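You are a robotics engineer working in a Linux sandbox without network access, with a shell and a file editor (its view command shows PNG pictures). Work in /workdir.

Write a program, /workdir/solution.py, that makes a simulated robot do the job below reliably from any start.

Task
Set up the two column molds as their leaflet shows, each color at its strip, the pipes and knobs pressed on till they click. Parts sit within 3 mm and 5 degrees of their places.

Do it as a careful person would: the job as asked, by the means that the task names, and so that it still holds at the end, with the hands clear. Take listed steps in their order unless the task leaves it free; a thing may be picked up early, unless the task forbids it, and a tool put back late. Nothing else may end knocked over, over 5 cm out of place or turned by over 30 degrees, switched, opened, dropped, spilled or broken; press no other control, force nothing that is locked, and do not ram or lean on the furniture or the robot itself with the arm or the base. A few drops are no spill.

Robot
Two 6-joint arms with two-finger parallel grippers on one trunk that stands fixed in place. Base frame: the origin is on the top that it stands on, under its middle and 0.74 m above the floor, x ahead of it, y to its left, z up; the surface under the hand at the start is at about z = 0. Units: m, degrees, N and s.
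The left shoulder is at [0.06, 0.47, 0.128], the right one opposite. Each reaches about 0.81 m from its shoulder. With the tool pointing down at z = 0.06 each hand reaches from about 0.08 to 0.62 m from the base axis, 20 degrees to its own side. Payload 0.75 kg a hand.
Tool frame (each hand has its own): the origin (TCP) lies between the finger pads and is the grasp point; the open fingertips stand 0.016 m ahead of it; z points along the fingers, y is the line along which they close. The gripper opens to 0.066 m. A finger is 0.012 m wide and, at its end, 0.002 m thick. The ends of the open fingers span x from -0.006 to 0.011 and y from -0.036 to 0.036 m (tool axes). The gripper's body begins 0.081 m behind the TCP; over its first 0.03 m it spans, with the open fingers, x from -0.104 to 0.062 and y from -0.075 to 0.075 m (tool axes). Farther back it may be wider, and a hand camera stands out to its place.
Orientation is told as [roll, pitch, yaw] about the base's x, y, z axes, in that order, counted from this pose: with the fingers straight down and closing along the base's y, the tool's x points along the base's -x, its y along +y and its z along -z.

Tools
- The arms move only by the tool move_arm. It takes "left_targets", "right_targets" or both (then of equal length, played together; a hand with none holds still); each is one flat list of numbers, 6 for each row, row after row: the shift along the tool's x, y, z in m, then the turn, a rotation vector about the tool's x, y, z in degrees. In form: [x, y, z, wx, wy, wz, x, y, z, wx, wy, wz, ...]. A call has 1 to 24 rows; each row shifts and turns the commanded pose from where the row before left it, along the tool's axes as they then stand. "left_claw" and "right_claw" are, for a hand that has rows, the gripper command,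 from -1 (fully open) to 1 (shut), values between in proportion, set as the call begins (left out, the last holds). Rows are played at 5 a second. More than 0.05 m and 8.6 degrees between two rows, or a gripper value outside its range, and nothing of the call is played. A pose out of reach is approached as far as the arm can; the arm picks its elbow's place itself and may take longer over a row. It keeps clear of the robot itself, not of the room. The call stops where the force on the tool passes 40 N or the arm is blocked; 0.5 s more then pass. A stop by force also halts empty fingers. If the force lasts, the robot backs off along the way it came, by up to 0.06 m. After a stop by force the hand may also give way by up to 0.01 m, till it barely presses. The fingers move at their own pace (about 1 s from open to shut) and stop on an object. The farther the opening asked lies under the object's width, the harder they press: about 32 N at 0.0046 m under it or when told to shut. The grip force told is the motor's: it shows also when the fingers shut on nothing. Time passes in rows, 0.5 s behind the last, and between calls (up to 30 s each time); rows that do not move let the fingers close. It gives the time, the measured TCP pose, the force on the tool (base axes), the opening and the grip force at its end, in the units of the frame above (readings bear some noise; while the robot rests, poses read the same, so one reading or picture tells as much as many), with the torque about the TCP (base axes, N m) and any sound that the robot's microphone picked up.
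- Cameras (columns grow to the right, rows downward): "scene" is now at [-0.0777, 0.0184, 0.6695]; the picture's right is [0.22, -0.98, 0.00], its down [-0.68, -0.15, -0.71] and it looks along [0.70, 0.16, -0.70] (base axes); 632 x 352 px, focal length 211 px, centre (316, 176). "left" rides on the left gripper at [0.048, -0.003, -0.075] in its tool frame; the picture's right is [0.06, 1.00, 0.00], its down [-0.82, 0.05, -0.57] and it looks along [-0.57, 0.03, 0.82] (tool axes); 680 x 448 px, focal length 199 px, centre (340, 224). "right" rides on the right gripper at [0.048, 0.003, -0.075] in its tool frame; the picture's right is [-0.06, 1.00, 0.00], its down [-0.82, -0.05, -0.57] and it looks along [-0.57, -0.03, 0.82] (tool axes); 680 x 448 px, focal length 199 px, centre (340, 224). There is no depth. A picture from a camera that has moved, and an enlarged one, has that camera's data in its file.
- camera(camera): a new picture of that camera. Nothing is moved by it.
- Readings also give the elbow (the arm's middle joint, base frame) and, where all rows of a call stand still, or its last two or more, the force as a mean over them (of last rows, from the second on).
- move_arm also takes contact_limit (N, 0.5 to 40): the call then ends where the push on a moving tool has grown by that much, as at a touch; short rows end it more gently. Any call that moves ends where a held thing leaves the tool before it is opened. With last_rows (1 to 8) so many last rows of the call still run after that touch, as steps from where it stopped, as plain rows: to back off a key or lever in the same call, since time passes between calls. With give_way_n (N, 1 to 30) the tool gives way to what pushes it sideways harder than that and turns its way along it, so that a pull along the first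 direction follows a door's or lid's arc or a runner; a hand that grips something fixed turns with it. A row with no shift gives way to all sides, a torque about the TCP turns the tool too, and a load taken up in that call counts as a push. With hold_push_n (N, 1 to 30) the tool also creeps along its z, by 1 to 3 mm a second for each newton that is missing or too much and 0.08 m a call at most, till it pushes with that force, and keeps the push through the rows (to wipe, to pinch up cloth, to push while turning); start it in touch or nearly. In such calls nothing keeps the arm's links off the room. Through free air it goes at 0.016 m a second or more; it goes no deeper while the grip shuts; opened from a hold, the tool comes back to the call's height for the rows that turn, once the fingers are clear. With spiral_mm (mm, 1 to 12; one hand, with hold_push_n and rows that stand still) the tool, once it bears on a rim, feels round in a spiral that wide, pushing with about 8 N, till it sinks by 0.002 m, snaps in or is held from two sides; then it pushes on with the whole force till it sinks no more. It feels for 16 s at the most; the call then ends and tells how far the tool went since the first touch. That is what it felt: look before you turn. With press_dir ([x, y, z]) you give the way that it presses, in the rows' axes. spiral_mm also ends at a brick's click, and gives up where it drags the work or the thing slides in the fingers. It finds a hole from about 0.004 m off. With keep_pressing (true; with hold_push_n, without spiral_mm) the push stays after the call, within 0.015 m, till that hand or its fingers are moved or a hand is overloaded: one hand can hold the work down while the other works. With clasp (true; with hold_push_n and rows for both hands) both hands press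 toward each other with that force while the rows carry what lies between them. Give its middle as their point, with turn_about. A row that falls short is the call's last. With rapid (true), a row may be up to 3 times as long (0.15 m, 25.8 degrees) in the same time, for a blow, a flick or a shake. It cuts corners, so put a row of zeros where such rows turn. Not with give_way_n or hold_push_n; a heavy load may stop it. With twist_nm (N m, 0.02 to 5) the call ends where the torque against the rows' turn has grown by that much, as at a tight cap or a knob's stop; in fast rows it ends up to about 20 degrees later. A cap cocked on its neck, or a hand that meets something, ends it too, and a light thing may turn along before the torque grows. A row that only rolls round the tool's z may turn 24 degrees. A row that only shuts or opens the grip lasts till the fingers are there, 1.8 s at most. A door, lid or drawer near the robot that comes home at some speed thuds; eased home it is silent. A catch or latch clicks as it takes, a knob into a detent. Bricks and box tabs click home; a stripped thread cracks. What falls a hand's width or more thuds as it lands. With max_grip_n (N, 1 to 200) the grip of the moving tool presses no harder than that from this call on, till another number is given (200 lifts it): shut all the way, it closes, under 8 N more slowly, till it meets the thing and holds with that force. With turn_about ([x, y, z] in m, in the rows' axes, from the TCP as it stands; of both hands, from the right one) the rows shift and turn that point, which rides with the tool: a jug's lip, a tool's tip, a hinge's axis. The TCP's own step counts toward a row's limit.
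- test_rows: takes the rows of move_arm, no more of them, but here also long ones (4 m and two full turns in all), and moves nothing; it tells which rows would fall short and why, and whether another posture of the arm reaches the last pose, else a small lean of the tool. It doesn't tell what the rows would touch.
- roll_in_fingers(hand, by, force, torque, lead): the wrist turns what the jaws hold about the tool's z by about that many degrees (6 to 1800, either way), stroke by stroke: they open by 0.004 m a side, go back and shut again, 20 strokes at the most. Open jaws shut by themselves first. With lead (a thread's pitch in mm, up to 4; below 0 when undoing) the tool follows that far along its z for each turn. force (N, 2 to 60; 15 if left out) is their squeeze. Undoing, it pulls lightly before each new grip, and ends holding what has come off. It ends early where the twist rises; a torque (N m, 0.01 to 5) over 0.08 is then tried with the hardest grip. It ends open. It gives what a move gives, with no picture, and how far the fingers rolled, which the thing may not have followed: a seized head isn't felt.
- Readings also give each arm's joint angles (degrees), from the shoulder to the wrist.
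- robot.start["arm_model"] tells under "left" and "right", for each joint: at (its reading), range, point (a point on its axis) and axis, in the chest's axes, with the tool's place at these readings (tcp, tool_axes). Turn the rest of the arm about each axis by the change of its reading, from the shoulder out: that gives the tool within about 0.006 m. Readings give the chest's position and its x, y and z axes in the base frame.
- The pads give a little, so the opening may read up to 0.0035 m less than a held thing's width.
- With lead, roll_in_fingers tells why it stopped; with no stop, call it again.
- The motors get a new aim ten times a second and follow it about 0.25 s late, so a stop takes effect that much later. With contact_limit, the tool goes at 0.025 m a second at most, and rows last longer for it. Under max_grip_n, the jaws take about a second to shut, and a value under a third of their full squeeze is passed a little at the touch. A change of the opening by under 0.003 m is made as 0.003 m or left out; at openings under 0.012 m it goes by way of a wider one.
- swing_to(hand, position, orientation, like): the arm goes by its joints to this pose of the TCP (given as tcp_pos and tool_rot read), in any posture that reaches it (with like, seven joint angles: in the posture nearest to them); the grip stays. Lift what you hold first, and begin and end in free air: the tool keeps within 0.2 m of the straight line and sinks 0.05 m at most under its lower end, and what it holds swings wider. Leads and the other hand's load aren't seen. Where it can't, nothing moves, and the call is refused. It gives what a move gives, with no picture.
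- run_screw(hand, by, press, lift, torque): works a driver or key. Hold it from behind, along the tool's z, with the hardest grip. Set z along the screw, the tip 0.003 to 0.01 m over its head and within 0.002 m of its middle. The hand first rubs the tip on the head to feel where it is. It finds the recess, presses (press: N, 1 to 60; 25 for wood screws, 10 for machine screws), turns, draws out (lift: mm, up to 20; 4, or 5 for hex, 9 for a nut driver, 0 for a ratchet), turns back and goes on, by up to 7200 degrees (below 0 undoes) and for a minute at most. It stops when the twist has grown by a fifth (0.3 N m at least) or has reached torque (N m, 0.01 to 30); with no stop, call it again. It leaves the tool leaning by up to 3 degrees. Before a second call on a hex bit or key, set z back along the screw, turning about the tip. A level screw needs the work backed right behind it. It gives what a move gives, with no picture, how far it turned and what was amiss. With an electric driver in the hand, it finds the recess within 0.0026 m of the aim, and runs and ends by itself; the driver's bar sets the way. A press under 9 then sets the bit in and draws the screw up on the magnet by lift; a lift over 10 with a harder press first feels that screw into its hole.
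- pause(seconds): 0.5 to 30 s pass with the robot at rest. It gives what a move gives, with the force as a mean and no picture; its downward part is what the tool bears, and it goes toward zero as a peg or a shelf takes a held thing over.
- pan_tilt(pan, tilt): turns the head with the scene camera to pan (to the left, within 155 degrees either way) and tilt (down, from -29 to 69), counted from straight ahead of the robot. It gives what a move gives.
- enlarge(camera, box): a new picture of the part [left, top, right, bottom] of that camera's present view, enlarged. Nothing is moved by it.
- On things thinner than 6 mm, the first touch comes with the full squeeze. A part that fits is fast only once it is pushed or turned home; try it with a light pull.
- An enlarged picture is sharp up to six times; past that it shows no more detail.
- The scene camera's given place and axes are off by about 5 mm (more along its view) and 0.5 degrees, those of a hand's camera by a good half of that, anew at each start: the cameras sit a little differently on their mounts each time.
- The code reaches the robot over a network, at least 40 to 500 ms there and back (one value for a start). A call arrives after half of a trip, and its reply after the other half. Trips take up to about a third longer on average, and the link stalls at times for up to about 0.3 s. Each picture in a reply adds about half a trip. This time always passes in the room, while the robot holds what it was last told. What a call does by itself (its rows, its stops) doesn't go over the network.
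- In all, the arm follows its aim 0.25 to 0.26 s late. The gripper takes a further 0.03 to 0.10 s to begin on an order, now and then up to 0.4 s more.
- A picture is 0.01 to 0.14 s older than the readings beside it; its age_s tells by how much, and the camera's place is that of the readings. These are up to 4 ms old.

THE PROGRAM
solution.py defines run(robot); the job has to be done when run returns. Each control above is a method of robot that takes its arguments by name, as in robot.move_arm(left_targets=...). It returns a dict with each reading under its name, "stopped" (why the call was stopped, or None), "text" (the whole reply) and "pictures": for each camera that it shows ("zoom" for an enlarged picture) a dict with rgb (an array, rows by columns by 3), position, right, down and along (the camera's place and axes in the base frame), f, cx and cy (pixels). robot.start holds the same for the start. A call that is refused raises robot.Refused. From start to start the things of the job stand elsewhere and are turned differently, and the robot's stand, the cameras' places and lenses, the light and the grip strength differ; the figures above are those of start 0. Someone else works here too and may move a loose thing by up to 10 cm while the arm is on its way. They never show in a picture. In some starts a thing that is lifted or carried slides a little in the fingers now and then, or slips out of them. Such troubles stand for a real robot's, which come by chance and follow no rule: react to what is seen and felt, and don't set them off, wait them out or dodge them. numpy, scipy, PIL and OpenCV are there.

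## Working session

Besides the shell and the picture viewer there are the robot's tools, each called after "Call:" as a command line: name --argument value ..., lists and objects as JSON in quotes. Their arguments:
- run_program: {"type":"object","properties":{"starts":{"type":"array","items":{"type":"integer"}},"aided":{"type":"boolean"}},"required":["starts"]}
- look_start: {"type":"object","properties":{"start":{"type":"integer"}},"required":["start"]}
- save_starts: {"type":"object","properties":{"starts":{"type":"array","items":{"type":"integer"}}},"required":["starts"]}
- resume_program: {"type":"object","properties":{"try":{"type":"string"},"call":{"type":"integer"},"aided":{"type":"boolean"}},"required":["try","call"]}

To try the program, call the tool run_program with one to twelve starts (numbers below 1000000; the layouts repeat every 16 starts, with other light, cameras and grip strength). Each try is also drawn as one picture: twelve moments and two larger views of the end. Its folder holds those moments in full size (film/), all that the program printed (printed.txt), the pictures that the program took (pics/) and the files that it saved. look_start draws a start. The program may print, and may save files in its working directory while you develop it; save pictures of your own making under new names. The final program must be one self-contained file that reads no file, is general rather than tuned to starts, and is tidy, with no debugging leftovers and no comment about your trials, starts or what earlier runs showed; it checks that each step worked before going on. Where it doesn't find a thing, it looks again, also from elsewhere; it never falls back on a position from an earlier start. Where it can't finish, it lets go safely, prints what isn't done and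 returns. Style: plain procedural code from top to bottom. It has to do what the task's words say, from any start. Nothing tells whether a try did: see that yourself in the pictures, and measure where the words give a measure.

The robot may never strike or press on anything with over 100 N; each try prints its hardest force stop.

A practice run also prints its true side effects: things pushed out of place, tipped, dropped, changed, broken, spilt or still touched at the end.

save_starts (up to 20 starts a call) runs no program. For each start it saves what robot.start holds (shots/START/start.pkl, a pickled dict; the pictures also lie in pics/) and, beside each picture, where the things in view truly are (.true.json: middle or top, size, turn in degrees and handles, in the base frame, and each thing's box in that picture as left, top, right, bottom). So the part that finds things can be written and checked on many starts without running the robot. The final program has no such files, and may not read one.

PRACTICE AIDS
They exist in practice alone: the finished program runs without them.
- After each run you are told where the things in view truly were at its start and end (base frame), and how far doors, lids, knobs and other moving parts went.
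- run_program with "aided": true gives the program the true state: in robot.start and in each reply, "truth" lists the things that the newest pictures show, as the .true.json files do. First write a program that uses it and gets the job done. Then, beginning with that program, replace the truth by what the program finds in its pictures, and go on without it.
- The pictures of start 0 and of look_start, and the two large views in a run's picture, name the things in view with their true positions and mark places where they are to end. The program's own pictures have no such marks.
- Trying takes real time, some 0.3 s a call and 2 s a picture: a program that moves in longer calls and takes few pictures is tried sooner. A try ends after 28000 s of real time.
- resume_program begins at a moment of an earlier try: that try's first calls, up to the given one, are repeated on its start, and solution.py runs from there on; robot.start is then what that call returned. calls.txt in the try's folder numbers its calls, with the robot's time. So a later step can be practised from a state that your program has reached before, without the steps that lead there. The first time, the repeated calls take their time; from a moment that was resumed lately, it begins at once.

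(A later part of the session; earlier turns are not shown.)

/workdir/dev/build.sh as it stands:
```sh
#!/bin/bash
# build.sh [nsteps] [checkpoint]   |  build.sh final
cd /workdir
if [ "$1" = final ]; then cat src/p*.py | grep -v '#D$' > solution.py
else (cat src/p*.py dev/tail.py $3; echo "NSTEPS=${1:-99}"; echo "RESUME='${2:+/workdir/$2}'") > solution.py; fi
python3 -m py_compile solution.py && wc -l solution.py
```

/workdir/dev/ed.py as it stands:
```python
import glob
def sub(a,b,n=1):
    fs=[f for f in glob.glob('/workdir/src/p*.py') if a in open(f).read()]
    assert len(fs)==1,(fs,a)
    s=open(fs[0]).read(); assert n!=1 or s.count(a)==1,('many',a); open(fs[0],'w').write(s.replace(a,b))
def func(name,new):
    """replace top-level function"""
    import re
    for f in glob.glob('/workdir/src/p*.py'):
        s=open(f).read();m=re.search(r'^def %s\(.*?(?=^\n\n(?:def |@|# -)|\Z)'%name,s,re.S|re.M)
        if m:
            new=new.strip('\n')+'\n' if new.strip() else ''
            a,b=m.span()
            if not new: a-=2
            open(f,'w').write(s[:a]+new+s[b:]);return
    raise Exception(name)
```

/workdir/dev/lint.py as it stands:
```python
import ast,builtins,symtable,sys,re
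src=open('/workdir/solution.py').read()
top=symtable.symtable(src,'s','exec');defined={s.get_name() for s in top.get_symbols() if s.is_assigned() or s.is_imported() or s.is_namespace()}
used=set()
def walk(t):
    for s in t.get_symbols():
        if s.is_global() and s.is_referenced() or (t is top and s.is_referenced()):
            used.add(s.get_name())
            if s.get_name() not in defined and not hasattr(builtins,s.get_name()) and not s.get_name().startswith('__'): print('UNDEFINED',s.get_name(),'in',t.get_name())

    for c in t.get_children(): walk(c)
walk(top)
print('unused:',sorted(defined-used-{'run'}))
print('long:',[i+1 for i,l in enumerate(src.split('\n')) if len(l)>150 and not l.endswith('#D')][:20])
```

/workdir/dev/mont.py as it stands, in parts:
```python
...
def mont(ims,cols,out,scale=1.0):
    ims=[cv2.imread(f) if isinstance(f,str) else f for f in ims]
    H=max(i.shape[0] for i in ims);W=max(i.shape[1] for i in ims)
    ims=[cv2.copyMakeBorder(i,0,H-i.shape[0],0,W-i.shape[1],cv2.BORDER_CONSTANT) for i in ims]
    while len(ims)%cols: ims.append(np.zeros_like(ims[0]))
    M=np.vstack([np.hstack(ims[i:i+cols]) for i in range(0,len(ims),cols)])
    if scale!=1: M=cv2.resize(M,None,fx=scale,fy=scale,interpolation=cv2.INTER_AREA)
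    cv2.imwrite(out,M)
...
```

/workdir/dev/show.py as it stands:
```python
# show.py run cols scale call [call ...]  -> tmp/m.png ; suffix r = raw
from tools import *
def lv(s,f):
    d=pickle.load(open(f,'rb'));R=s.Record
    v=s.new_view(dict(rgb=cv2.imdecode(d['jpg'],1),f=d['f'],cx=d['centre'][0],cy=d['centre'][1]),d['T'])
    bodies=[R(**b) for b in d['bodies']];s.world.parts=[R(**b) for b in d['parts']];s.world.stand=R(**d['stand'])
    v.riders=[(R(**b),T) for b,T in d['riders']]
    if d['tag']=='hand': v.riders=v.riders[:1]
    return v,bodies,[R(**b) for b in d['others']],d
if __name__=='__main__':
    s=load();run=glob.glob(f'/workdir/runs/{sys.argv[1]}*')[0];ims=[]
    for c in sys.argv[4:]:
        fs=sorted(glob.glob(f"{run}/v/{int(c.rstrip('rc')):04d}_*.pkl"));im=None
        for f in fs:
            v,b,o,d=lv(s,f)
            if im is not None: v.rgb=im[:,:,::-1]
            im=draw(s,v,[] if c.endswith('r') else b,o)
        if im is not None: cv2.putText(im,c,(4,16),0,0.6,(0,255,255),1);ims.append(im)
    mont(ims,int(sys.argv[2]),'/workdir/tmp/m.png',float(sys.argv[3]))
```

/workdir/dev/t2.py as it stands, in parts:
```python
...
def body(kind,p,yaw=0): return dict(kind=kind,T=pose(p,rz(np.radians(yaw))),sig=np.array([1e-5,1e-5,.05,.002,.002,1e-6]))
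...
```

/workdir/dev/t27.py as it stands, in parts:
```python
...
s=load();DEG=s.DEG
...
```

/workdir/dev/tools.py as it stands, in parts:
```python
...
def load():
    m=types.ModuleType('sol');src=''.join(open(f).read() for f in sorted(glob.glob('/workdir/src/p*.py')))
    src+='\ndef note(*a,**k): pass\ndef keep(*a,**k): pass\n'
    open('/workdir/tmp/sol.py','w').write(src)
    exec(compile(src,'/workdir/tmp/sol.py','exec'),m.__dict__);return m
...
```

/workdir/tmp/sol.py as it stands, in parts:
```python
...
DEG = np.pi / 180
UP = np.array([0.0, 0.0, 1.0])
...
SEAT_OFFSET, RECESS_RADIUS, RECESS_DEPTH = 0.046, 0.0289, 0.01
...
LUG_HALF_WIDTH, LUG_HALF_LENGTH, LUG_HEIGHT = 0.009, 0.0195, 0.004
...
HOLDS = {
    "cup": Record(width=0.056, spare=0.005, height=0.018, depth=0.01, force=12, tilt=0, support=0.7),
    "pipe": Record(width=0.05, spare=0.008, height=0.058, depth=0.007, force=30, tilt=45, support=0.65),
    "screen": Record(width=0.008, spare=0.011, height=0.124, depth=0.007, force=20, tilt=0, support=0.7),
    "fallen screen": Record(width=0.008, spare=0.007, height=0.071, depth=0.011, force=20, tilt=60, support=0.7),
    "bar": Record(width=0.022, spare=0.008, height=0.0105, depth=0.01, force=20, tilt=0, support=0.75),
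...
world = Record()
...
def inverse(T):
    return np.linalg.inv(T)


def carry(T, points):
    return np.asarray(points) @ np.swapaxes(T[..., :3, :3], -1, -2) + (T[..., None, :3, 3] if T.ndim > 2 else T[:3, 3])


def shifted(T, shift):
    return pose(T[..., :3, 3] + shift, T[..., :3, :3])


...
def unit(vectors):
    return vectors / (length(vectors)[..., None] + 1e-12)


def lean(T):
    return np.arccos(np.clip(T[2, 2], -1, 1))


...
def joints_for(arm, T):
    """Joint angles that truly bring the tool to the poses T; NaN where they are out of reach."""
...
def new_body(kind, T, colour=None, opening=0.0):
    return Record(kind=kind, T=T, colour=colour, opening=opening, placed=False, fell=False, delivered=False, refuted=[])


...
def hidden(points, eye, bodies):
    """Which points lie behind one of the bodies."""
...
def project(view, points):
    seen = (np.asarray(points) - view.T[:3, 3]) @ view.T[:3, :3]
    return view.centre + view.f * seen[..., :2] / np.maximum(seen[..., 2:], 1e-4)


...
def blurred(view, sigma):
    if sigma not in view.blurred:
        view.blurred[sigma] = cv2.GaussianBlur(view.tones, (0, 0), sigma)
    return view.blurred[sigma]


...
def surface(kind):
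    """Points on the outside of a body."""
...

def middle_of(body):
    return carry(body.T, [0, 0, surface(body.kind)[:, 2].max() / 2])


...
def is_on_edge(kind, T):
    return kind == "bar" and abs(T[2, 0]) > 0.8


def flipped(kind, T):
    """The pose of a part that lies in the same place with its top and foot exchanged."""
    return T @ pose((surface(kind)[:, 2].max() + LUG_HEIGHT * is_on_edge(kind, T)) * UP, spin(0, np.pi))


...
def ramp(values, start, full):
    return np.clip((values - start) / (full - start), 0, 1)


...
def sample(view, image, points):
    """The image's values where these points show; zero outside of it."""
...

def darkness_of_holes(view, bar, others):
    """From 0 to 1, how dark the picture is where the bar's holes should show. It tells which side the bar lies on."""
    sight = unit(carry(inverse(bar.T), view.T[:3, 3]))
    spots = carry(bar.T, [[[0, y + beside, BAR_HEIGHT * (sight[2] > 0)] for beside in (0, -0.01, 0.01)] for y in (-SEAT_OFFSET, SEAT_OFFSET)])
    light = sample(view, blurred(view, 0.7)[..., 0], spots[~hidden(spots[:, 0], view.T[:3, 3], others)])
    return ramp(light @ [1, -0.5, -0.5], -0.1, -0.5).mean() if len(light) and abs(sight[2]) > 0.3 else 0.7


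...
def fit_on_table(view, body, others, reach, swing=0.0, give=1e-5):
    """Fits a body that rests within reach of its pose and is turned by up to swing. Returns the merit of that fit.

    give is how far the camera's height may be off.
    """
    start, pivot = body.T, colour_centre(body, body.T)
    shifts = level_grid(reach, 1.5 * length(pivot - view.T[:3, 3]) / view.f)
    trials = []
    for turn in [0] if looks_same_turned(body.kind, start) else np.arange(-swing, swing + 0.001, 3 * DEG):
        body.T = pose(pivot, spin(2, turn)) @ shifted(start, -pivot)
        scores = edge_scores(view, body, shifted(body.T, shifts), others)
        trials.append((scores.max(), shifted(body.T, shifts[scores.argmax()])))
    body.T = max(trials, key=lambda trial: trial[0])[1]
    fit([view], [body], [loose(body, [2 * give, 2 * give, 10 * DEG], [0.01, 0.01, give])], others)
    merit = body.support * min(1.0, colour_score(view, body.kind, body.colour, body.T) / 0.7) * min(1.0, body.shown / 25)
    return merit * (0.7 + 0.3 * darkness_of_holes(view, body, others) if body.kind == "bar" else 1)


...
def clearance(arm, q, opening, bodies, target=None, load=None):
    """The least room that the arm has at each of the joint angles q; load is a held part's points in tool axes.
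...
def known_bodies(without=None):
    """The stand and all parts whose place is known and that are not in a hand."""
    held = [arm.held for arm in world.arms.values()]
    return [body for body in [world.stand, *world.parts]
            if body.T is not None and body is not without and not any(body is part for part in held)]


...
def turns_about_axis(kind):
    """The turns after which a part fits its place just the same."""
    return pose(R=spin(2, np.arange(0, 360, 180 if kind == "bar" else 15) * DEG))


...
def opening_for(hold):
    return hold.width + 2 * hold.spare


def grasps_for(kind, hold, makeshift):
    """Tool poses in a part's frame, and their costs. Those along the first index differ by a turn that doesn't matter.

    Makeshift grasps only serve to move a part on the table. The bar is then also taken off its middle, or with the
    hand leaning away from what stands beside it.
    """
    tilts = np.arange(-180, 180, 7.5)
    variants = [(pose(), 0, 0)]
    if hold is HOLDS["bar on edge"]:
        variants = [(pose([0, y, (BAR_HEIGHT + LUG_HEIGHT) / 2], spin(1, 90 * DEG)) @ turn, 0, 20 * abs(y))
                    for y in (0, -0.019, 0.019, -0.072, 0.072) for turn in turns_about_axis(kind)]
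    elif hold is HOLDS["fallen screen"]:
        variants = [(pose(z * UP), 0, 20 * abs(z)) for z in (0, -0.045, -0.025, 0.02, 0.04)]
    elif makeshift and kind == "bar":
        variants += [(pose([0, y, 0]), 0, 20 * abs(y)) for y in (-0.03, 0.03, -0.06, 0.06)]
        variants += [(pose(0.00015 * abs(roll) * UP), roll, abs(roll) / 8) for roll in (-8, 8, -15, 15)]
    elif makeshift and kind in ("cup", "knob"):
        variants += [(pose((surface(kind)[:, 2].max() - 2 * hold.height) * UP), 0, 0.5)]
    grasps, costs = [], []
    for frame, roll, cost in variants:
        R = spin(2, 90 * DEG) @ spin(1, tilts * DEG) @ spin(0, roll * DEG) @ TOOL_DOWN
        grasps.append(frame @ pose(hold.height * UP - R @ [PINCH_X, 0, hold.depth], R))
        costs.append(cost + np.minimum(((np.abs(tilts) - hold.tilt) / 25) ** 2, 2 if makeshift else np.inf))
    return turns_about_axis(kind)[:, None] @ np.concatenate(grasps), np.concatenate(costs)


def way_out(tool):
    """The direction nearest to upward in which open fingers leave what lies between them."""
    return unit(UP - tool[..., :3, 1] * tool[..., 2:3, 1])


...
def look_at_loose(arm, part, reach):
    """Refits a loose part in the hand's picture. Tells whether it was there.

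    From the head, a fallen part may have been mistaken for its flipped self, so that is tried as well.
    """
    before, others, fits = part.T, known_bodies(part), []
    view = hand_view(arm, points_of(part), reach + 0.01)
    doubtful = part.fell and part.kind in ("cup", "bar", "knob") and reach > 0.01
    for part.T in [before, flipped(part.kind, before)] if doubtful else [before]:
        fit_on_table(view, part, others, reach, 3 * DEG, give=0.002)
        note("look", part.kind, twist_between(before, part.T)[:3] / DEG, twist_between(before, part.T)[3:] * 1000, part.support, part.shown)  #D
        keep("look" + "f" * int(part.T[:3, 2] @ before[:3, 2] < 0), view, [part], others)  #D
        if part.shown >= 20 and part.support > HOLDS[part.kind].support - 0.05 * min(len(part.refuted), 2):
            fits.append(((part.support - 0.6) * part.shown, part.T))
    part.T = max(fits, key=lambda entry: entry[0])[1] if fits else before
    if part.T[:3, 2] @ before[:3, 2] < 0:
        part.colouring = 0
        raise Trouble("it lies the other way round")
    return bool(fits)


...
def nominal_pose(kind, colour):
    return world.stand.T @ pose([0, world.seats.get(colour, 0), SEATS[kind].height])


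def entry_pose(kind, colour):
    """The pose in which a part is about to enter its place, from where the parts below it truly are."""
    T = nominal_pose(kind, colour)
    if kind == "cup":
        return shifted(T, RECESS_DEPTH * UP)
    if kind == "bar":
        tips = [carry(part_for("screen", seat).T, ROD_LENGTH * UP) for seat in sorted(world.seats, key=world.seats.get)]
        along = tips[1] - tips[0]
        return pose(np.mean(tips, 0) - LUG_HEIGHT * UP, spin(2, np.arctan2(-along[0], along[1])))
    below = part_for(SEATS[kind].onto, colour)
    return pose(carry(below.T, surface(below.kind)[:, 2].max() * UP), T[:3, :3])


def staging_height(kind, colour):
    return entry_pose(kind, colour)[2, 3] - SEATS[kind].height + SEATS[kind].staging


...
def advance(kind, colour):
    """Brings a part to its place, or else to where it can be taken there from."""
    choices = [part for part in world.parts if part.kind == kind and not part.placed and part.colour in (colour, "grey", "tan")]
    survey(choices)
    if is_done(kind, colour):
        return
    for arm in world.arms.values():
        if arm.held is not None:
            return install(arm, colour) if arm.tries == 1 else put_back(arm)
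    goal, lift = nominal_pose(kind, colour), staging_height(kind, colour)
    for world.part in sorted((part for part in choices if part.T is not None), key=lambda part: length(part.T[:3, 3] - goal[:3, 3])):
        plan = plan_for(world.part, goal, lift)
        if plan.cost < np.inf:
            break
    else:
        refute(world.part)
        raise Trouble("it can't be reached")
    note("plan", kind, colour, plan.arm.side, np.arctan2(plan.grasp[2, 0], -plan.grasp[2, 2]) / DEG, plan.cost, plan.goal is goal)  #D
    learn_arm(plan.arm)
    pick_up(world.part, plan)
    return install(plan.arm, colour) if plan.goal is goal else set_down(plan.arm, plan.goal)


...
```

View /workdir/tmp/m.png

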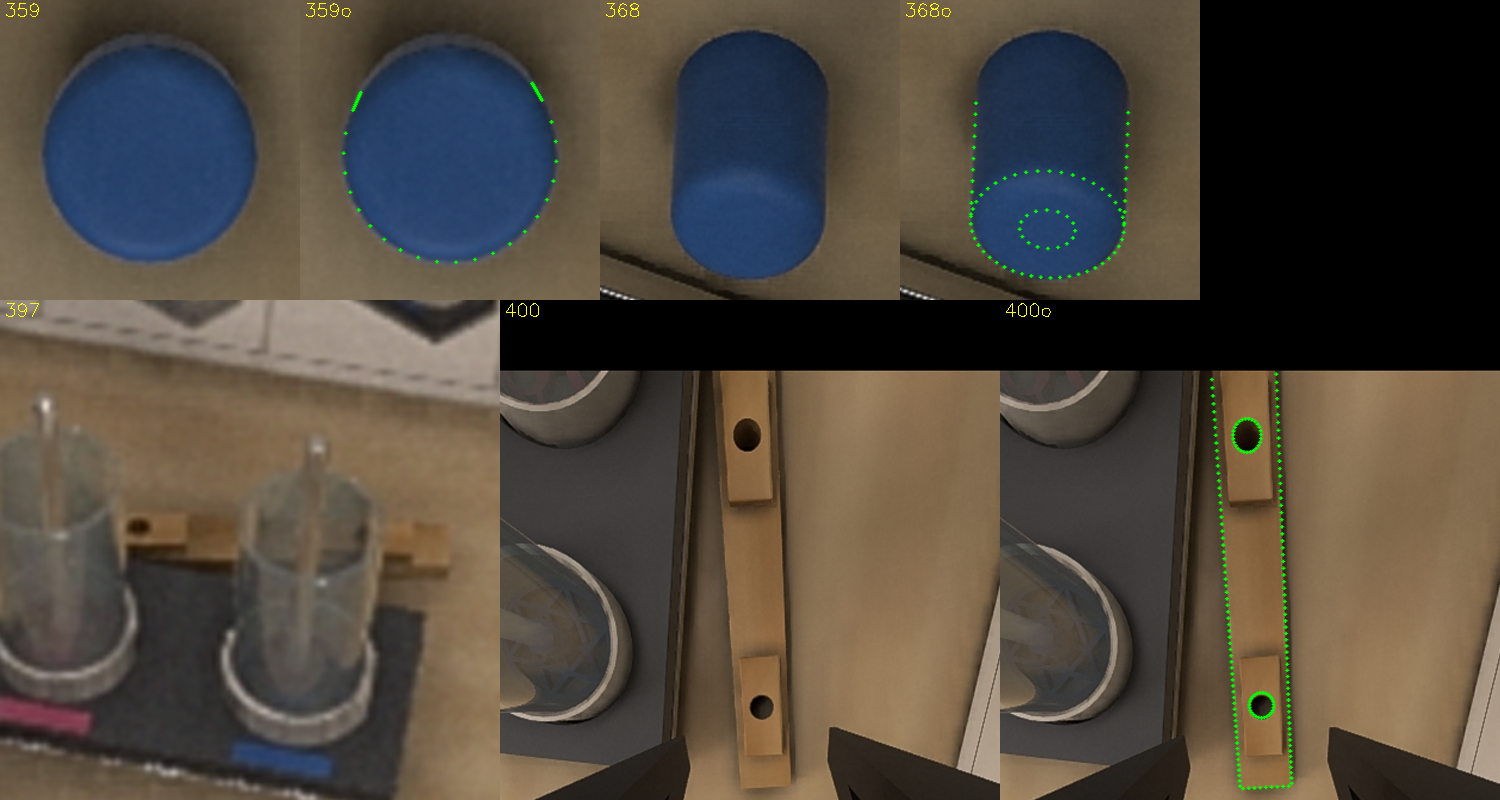

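```bash
cd /workdir/dev && cat > t30.py <<'EOF'
from t27 import *
run='030_start25'
w=pickle.load(open(f'/workdir/runs/{run}/cp_screen_blue.pkl','rb'))[0];vars(s.world).update(w)
d=pickle.load(open(f'/workdir/runs/{run}/v/0213_hand.pkl','rb'))
arm=s.world.arms['right'];arm.in_hand=d['arms']['right']['in_hand'];arm.q=d['arms']['right']['q']
part=[p for p in s.world.parts if p.kind=='screen' and p.colour=='blue'][0];s.world.part=part
for p,b in zip(s.world.parts,d['parts']): p.T=b['T']
goal=s.nominal_pose('screen','blue');lift=s.staging_height('screen','blue');hold=s.HOLDS['screen']
tools=s.shifted(goal@s.turns_about_axis('screen')@s.inverse(arm.in_hand),0.004*s.UP)
np.set_printoptions(linewidth=200,suppress=True,precision=3)
for sh in (0,.4,1):
    q=s.joints_for(arm,s.shifted(tools,sh*(lift-.004)*s.way_out(tools)));ok=~np.isnan(q).any(1)
    print(sh,np.flatnonzero(ok));print((q[ok]/DEG).round(0)[::3]); print(s.clearance(arm,q[ok],s.opening_for(hold),s.known_bodies(part),s.new_body('screen',goal)))
EOF
python3 t30.py; grep "calibrated" ../runs/030_start25/log.txt | cut -c1-150 | sed -n '6p;12p'
```

```text
0 [ 0  1  2  3  4  5 20 21 22 23]
[[ 65.  32.  60.  -1.  64.   6.]
 [ 60.  36.  52.  16.  74. -46.]
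 [ 71.  45.  36. -18.  89.  70.]
 [ 67.  33.  58.  -7.  67.  24.]]
[0.04  0.04  0.04  0.04  0.04  0.038 0.04  0.04  0.04  0.04 ]
0.4 [ 0  1  2  3  4 21 22 23]
[[ 65.  32.  50.  -1.  74.   6.]
 [ 60.  38.  40.  15.  84. -44.]
 [ 69.  37.  43. -12.  81.  39.]]
[0.057 0.057 0.051 0.044 0.035 0.039 0.047 0.053]
1 []
[]
[]
33 calibrated left 6 [-0.2 0.4 -0.1 0.9 1.6 -1.3 -0.2 -0.4 0.0] [4.3 2.5 -0.9] [-0.037 -0.037 0.012] [1.0 -0.0 0.1] 0.547
108 calibrated right 6 [0.2 0.3 -0.0 -1.0 3.1 -0.2 0.1 -0.1 0.0] [9.4 1.7 -0.5] [0.050 -0.329 0.023] [1.0 -0.1 0.1] 0.615
```

View /workdir/runs/030_start30/film.png

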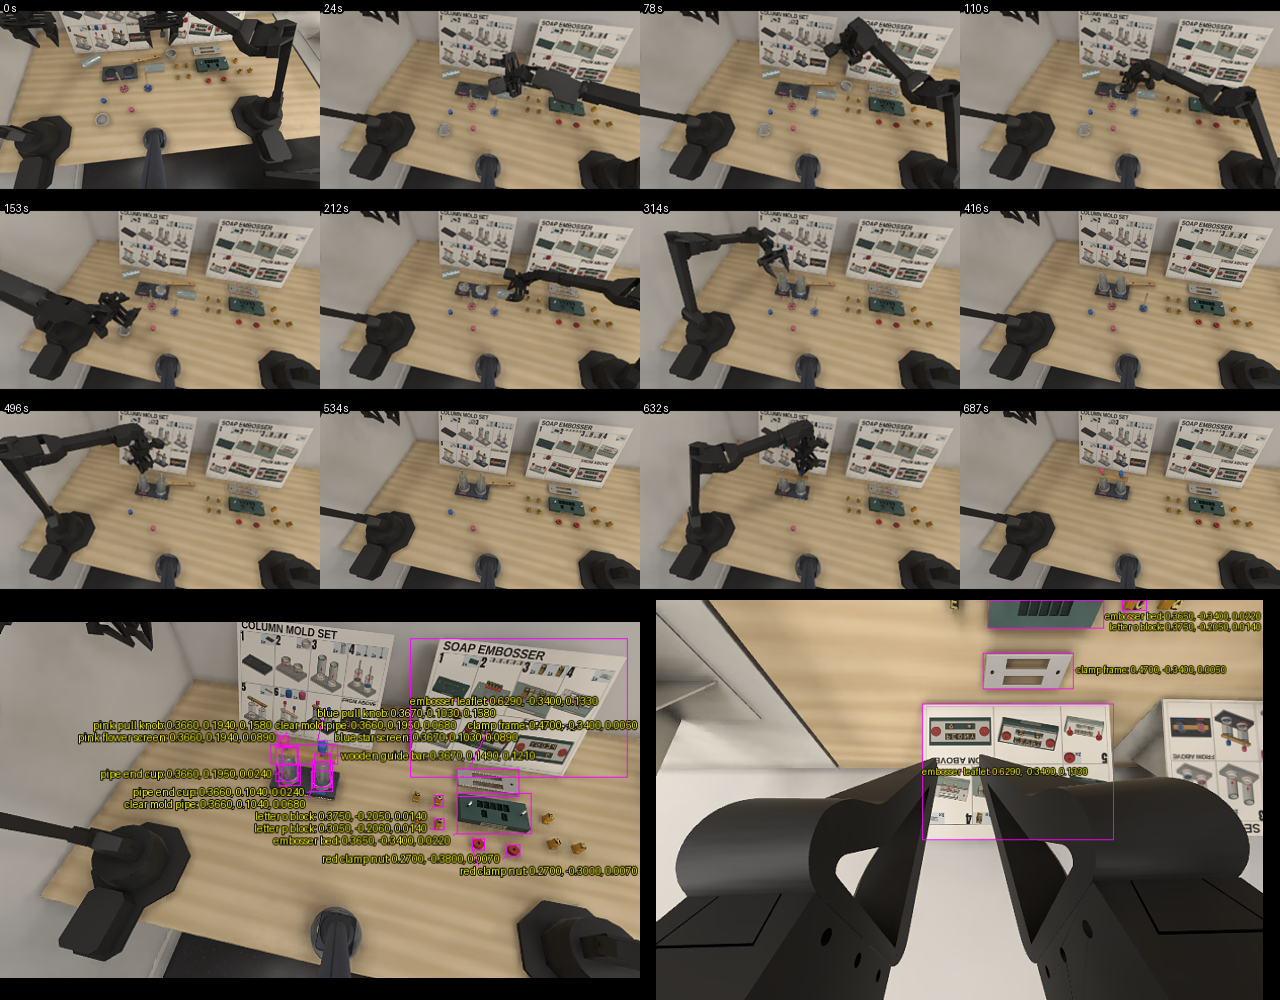

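```bash
cd /workdir/dev && cat show.py; grep -E " plan |FAULT" ../runs/030_start30/log.txt | cut -c1-80; ls ../runs/030_start30/v | grep overview | tr '\n' ' '
```

```text
# show.py run cols scale call [call ...]  -> tmp/m.png ; suffix r = raw
from tools import *
def lv(s,f):
    d=pickle.load(open(f,'rb'));R=s.Record
    v=s.new_view(dict(rgb=cv2.imdecode(d['jpg'],1),f=d['f'],cx=d['centre'][0],cy=d['centre'][1]),d['T'])
    bodies=[R(**b) for b in d['bodies']];s.world.parts=[R(**b) for b in d['parts']];s.world.stand=R(**d['stand'])
    v.riders=[(R(**b),T) for b,T in d['riders']]
    if d['tag']=='hand': v.riders=v.riders[:1]
    return v,bodies,[R(**b) for b in d['others']],d
if __name__=='__main__':
    s=load();run=glob.glob(f'/workdir/runs/{sys.argv[1]}*')[0];ims=[]
    for c in sys.argv[4:]:
        fs=sorted(glob.glob(f"{run}/v/{int(c.rstrip('rc')):04d}_*.pkl"));im=None
        for f in fs:
            v,b,o,d=lv(s,f)
            if im is not None: v.rgb=im[:,:,::-1]
            im=draw(s,v,[] if c.endswith('r') else b,o)
        if im is not None: cv2.putText(im,c,(4,16),0,0.6,(0,255,255),1);ims.append(im)
    mont(ims,int(sys.argv[2]),'/workdir/tmp/m.png',float(sys.argv[3]))
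17 plan cup blue right 22.50 5.37 True
48 FAULT cup 0.00
55 plan cup blue right 22.50 5.08 True
87 plan cup pink left 0.00 2.96 True
136 plan pipe blue right 60.00 1.45 True
148 FAULT pipe 0.00
155 plan pipe blue right 60.00 1.86 True
192 plan pipe pink left 60.00 1.26 True
225 plan screen blue left 0.00 0.021 True
239 FAULT screen 0.030
247 plan screen blue right 60.00 5.88 False
279 plan screen blue left -7.50 0.155 True
314 plan screen pink left 0.00 0.001 True
346 plan bar None left -15.00 1.60 True
360 FAULT bar 0.00
367 plan bar None left -15.00 1.86 True
400 plan knob blue left 0.00 0.164 True
413 FAULT knob 0.080
421 plan knob blue left 0.00 0.395 True
455 plan knob pink left 0.00 0.025 True
0017_overview.pkl 0055_overview.pkl 0087_overview.pkl 0136_overview.pkl 0155_overview.pkl 0192_overview.pkl 0225_overview.pkl 0247_overview.pkl 0279_overview.pkl 0314_overview.pkl 0346_overview.pkl 0367_overview.pkl 0400_overview.pkl 0421_overview.pkl 0455_overview.pkl 
```

```bash
cd /workdir/dev && python3 - <<'EOF'
from show import *
s=load();ims=[]
for c in (17,225,247,279,314,455):
    v,b,o,d=lv(s,f'/workdir/runs/030_start30/v/{c:04d}_overview.pkl')
    m=s.project(v,np.array([0.32,-0.12,0]));r=90;S=500;k=S/2/r
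    im=cv2.warpAffine(np.ascontiguousarray(v.rgb[:,:,::-1]),np.array([[k,0,S/2-k*m[0]],[0,k,S/2-k*m[1]]]),(S,S),flags=cv2.INTER_CUBIC)
    cv2.putText(im,str(c),(4,16),0,0.6,(0,255,255),1);ims.append(im)
    print(c,[(t['name'],t.get('middle')) for t in (d['truth'] or []) if 'block' in t['name']])
mont(ims,3,'/workdir/tmp/m.png',1)
EOF
```

```text
17 [('letter o block', None), ('letter p block', None)]
225 [('letter o block', None), ('letter p block', None)]
247 [('letter o block', None), ('letter p block', None)]
279 [('letter o block', None), ('letter p block', None)]
314 [('letter o block', None), ('letter p block', None)]
455 [('letter o block', None), ('letter p block', None)]
```

View /workdir/tmp/m.png

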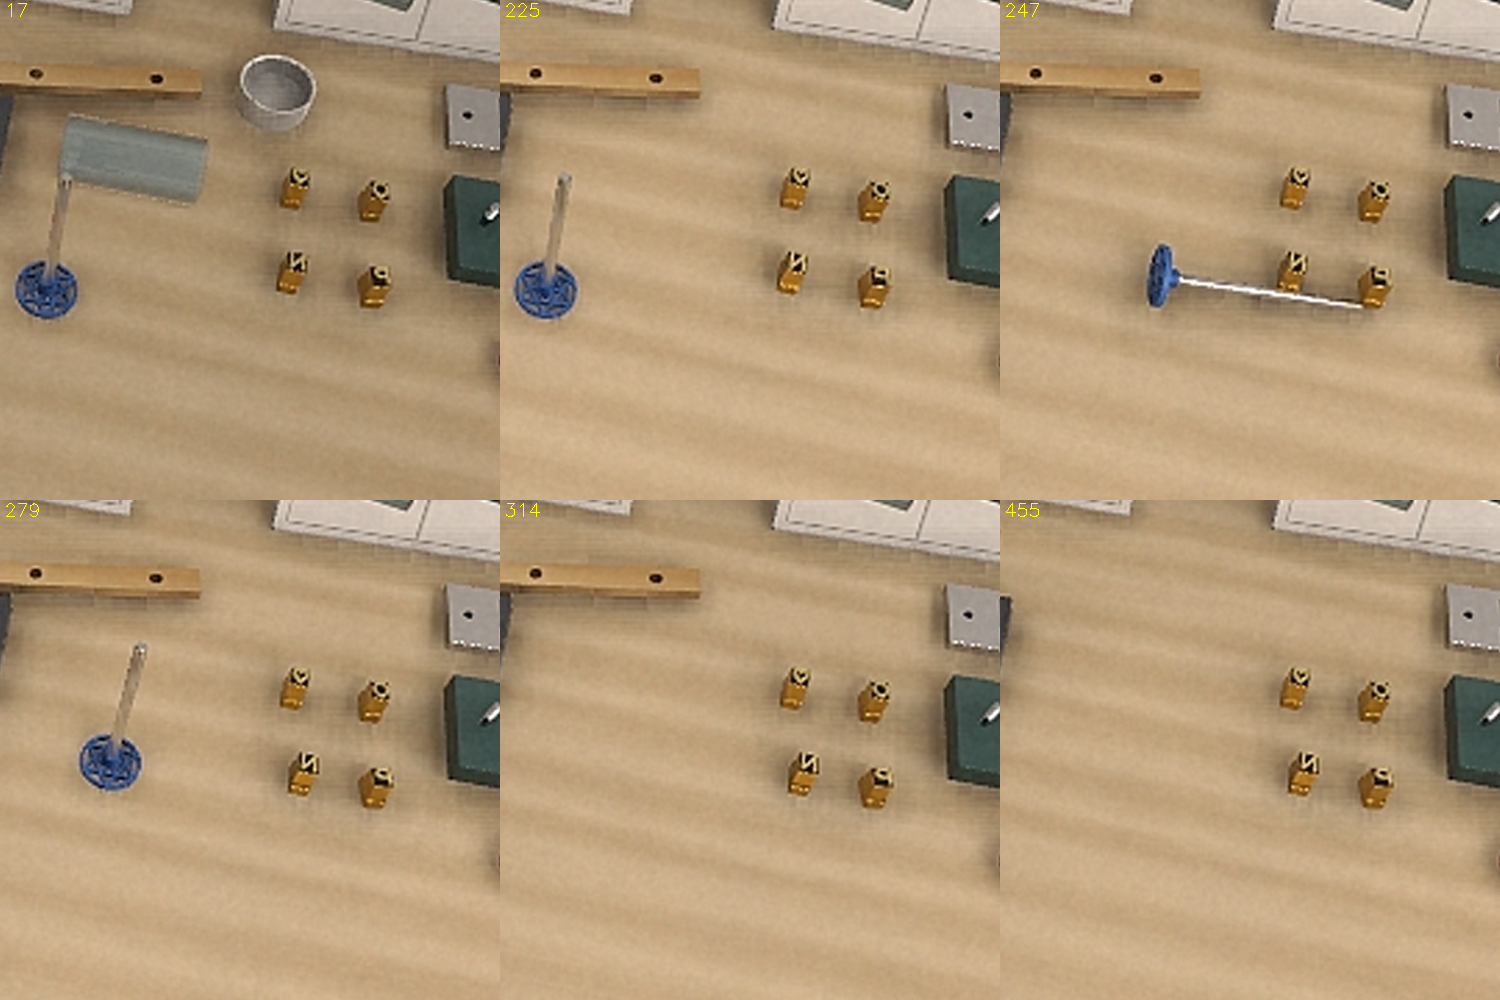

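```bash
cd /workdir && awk '$1>=118 && $1<=140' runs/030_start28/log.txt | grep -E "search|look|plan|TROUB|lost|gripped|in hand" | cut -c1-160; echo; awk '$1>=49 && $1<=72' runs/030_start19/log.txt | grep -E "search|look|plan|TROUB|lost|gripped|in hand" | cut -c1-160; grep -h "look pipe" runs/030_*/log.txt runs/028_*/log.txt | awk '{print $(NF-1)}' | sort -n | tr '\n' ' '
```

```text
123 plan pipe blue left 60.00 1.63 True
126 look pipe [-0.0 0.0 2.6] [10.7 3.4 0.1] 0.035 199
126 TROUBLE it was not where it had been seen
132 search pipe grey [0.361 0.348 0.025] 90.00 0.88 0.88 81.34
132 plan pipe blue left 52.50 1.37 True
135 look pipe [0.081 0.117 -0.123] [-0.89 -0.76 0.04] 0.87 142
137 look pipe [0.038 0.055 0.163] [-0.158 0.292 -0.169] 0.79 175
140 look pipe [0.110 0.159 -0.192] [0.496 -0.461 -0.010] 0.81 180

49 TROUBLE it slipped out of the fingers
55 search cup grey [0.320 -0.134 0.012] 0.017 0.95 0.95 82.19
55 search cup grey [0.309 -0.130 0.028] 90.00 0.522 0.522 16.80
55 search cup grey [0.320 -0.134 0.012] 179.99 0.95 0.95 56.75
55 plan cup blue right -7.50 3.16 True
58 look cup [-0.1 -0.0 1.0] [3.9 15.6 -1.7] 0.655 252
58 look cup [-180.0 -1.3 -0.1] [3.9 13.9 24.3] 0.679 190
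58 TROUBLE it was not where it had been seen
64 search cup grey [0.330 -0.073 0.012] 0.017 0.96 0.96 83.03
64 search cup grey [0.317 -0.061 0.028] 90.00 0.359 0.359 -5.40
64 search cup grey [0.330 -0.073 0.012] 179.99 0.95 0.95 57.11
64 plan cup blue right -7.50 3.23 True
67 look cup [-0.0 -0.3 -2.0] [0.210 0.464 0.180] 0.99 262
67 look cup [179.6 -12.4 0.5] [0.2 0.5 23.9] 1.00 195
69 look cup [-0.02 -0.10 0.68] [0.160 0.015 0.358] 1.00 246
72 look cup [0.007 -0.074 0.437] [0.009 0.161 0.028] 1.00 228
0.035 0.72 0.72 0.77 0.77 0.78 0.79 0.79 0.79 0.79 0.80 0.80 0.80 0.80 0.81 0.81 0.81 0.81 0.82 0.83 0.83 0.84 0.84 0.84 0.84 0.84 0.84 0.85 0.85 0.85 0.85 0.85 0.85 0.86 0.86 0.86 0.86 0.87 0.87 0.87 0.87 0.87 0.87 0.87 0.87 0.88 0.88 0.88 0.88 0.88 0.88 0.88 0.89 0.89 0.89 0.89 0.89 0.89 0.89 0.89 0.90 0.90 0.90 0.90 0.90 0.90 0.91 0.91 0.91 0.91 0.91 0.91 0.91 0.91 0.91 0.91 0.91 0.91 0.91 0.91 0.92 0.92 0.92 0.92 0.92 0.92 0.92 0.92 0.93 0.93 0.93 0.93 0.93 0.93 0.93 0.93 0.93 0.94 0.94 0.94 0.94 0.94 0.94 0.94 0.94 0.94 0.94 0.95 0.95 0.95 0.96 0.97 0.97 0.97 0.97 0.98 0.98 0.98 0.98 0.99 0.99 0.99 0.99 0.99 
```

```bash
cd /workdir/dev && python3 - <<'EOF'
from ed import *
func('darkness_of_holes','''
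def holes_agree(view, body, others):
    """From 0 to 1, how well the picture has dark holes where a bar or knob should show them, and only there."""
    sight = unit(carry(inverse(body.T), view.T[:3, 3]))
    if body.kind not in ("bar", "knob") or abs(sight[2]) < 0.3:
        return 0.7
    holes, beside = ((-SEAT_OFFSET, SEAT_OFFSET), 0.01) if body.kind == "bar" else ((0,), 0.007)
    face = height_of(body.kind) * (sight[2] > 0)
    spots = carry(body.T, [[[0, y + side * beside, face] for side in (0, -1, 1)] for y in holes])
    light = sample(view, blurred(view, 0.7)[..., 0], spots[~hidden(spots[:, 0], view.T[:3, 3], others)])
    darkness = ramp(light @ [1, -0.5, -0.5], -0.1, -0.5).mean() if len(light) else 0.7
    return 1 - darkness if body.kind == "knob" and face else darkness
''')
sub('''    return merit * (0.7 + 0.3 * darkness_of_holes(view, body, others) if body.kind == "bar" else 1)''',
'''    return merit * (0.7 + 0.3 * holes_agree(view, body, others) if body.kind in ("bar", "knob") else 1)''')
sub('''def middle_of(body):
    return carry(body.T, [0, 0, surface(body.kind)[:, 2].max() / 2])''','''def height_of(kind):
    return surface(kind)[:, 2].max()


def middle_of(body):
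    return carry(body.T, height_of(body.kind) / 2 * UP)''')
sub("(surface(kind)[:, 2].max() + LUG_HEIGHT * is_on_edge(kind, T))","(height_of(kind) + LUG_HEIGHT * is_on_edge(kind, T))")
sub("(surface(kind)[:, 2].max() - 2 * hold.height)","(height_of(kind) - 2 * hold.height)")
sub("surface(below.kind)[:, 2].max() * UP","height_of(below.kind) * UP")
sub("fits.append(((part.support - 0.6) * part.shown, part.T))","fits.append(((part.support - 0.6) * part.shown * (0.2 + holes_agree(view, part, others)), part.T))")
sub("goal, lift = nominal_pose(kind, colour), staging_height(kind, colour)\n    for world.part","goal, lift = nominal_pose(kind, colour), staging_height(kind, colour) + 0.008\n    for world.part")
EOF
cd .. && dev/build.sh && cd dev && cat > t31.py <<'EOF'
from show import *
s=load();DEG=s.DEG
for f in sorted(glob.glob('/workdir/runs/0[23][09]_*/v/*_look*.pkl')+glob.glob('/workdir/runs/0[23][09]_*/v/*_search.pkl')):
    d=pickle.load(open(f,'rb'))
    if d['bodies'][0]['kind']!='knob' or not d['bodies'][0].get('fell'): continue
    v,b,o,d=lv(s,f);x=b[0]
    if 'look.' in f and not glob.glob(f.replace('look','lookf')): continue
    print(f[14:],round(s.lean(x.T)/DEG),'sup%.2f n%d'%(x.support,x.shown),'agree %.2f'%s.holes_agree(v,x,o))
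EOF
python3 t31.py
```

```text
1903 solution.py
029_start29/v/0379_search.pkl 0 sup1.00 n54 agree 1.00
029_start29/v/0382_look.pkl 0 sup1.00 n60 agree 1.00
029_start29/v/0382_lookf.pkl 180 sup0.83 n88 agree 0.00
029_start29/v/0431_search.pkl 180 sup1.00 n77 agree 1.00
029_start29/v/0435_search.pkl 0 sup1.00 n58 agree 0.00
029_start29/v/0438_look.pkl 0 sup1.00 n62 agree 0.00
029_start29/v/0438_lookf.pkl 180 sup1.00 n88 agree 1.00
029_start29/v/0447_search.pkl 0 sup1.00 n58 agree 0.00
029_start29/v/0450_look.pkl 0 sup1.00 n62 agree 0.00
029_start29/v/0450_lookf.pkl 180 sup1.00 n89 agree 1.00
029_start29/v/0459_search.pkl 0 sup1.00 n58 agree 0.00
029_start29/v/0462_look.pkl 0 sup1.00 n63 agree 0.00
029_start29/v/0462_lookf.pkl 180 sup1.00 n89 agree 1.00
029_start29/v/0471_search.pkl 0 sup1.00 n58 agree 0.00
029_start29/v/0474_look.pkl 0 sup0.98 n62 agree 0.00
029_start29/v/0474_lookf.pkl 180 sup1.00 n89 agree 1.00
030_start16/v/0355_search.pkl 0 sup1.00 n42 agree 1.00
030_start16/v/0359_look.pkl 0 sup1.00 n44 agree 1.00
030_start16/v/0359_lookf.pkl 180 sup0.84 n89 agree 0.00
030_start16/v/0368_look.pkl 180 sup0.82 n83 agree 0.00
030_start16/v/0368_lookf.pkl 0 sup1.00 n60 agree 1.00
030_start16/v/0376_look.pkl 0 sup1.00 n43 agree 1.00
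030_start16/v/0376_lookf.pkl 180 sup0.85 n89 agree 0.00
030_start16/v/0385_look.pkl 180 sup0.84 n83 agree 0.00
030_start16/v/0385_lookf.pkl 0 sup1.00 n60 agree 1.00
030_start16/v/0393_look.pkl 0 sup1.00 n61 agree 1.00
030_start16/v/0393_lookf.pkl 180 sup0.88 n88 agree 0.00
030_start16/v/0448_search.pkl 0 sup1.00 n43 agree 1.00
030_start16/v/0451_look.pkl 0 sup1.00 n61 agree 1.00
030_start16/v/0451_lookf.pkl 180 sup0.88 n88 agree 0.00
030_start19/v/0419_search.pkl 180 sup0.99 n74 agree 1.00
030_start19/v/0423_look.pkl 180 sup1.00 n83 agree 1.00
030_start19/v/0423_lookf.pkl 0 sup1.00 n59 agree 0.00
030_start19/v/0446_search.pkl 90 sup1.00 n52 agree 1.00
030_start19/v/0450_look.pkl 90 sup1.00 n58 agree 1.00
030_start19/v/0450_lookf.pkl 90 sup0.82 n83 agree 0.00
030_start28/v/0491_search.pkl 180 sup0.98 n53 agree 1.00
030_start28/v/0494_look.pkl 180 sup0.98 n83 agree 1.00
030_start28/v/0494_lookf.pkl 0 sup1.00 n58 agree 0.00
030_start28/v/0518_search.pkl 90 sup0.73 n63 agree 0.70
030_start28/v/0521_look.pkl 90 sup1.00 n59 agree 1.00
030_start28/v/0521_lookf.pkl 90 sup0.76 n82 agree 0.00
030_start30/v/0421_search.pkl 0 sup1.00 n57 agree 1.00
030_start30/v/0424_look.pkl 0 sup0.95 n61 agree 1.00
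030_start30/v/0424_lookf.pkl 180 sup0.80 n89 agree 0.00
```

```bash
cd /workdir && dev/build.sh && python3 dev/lint.py; cp -r src tmp/src_ctx7b
```

```text
1903 solution.py
UNDEFINED experiment in run
unused: ['_copy']
long: [1847, 1860, 1862, 1866]
```

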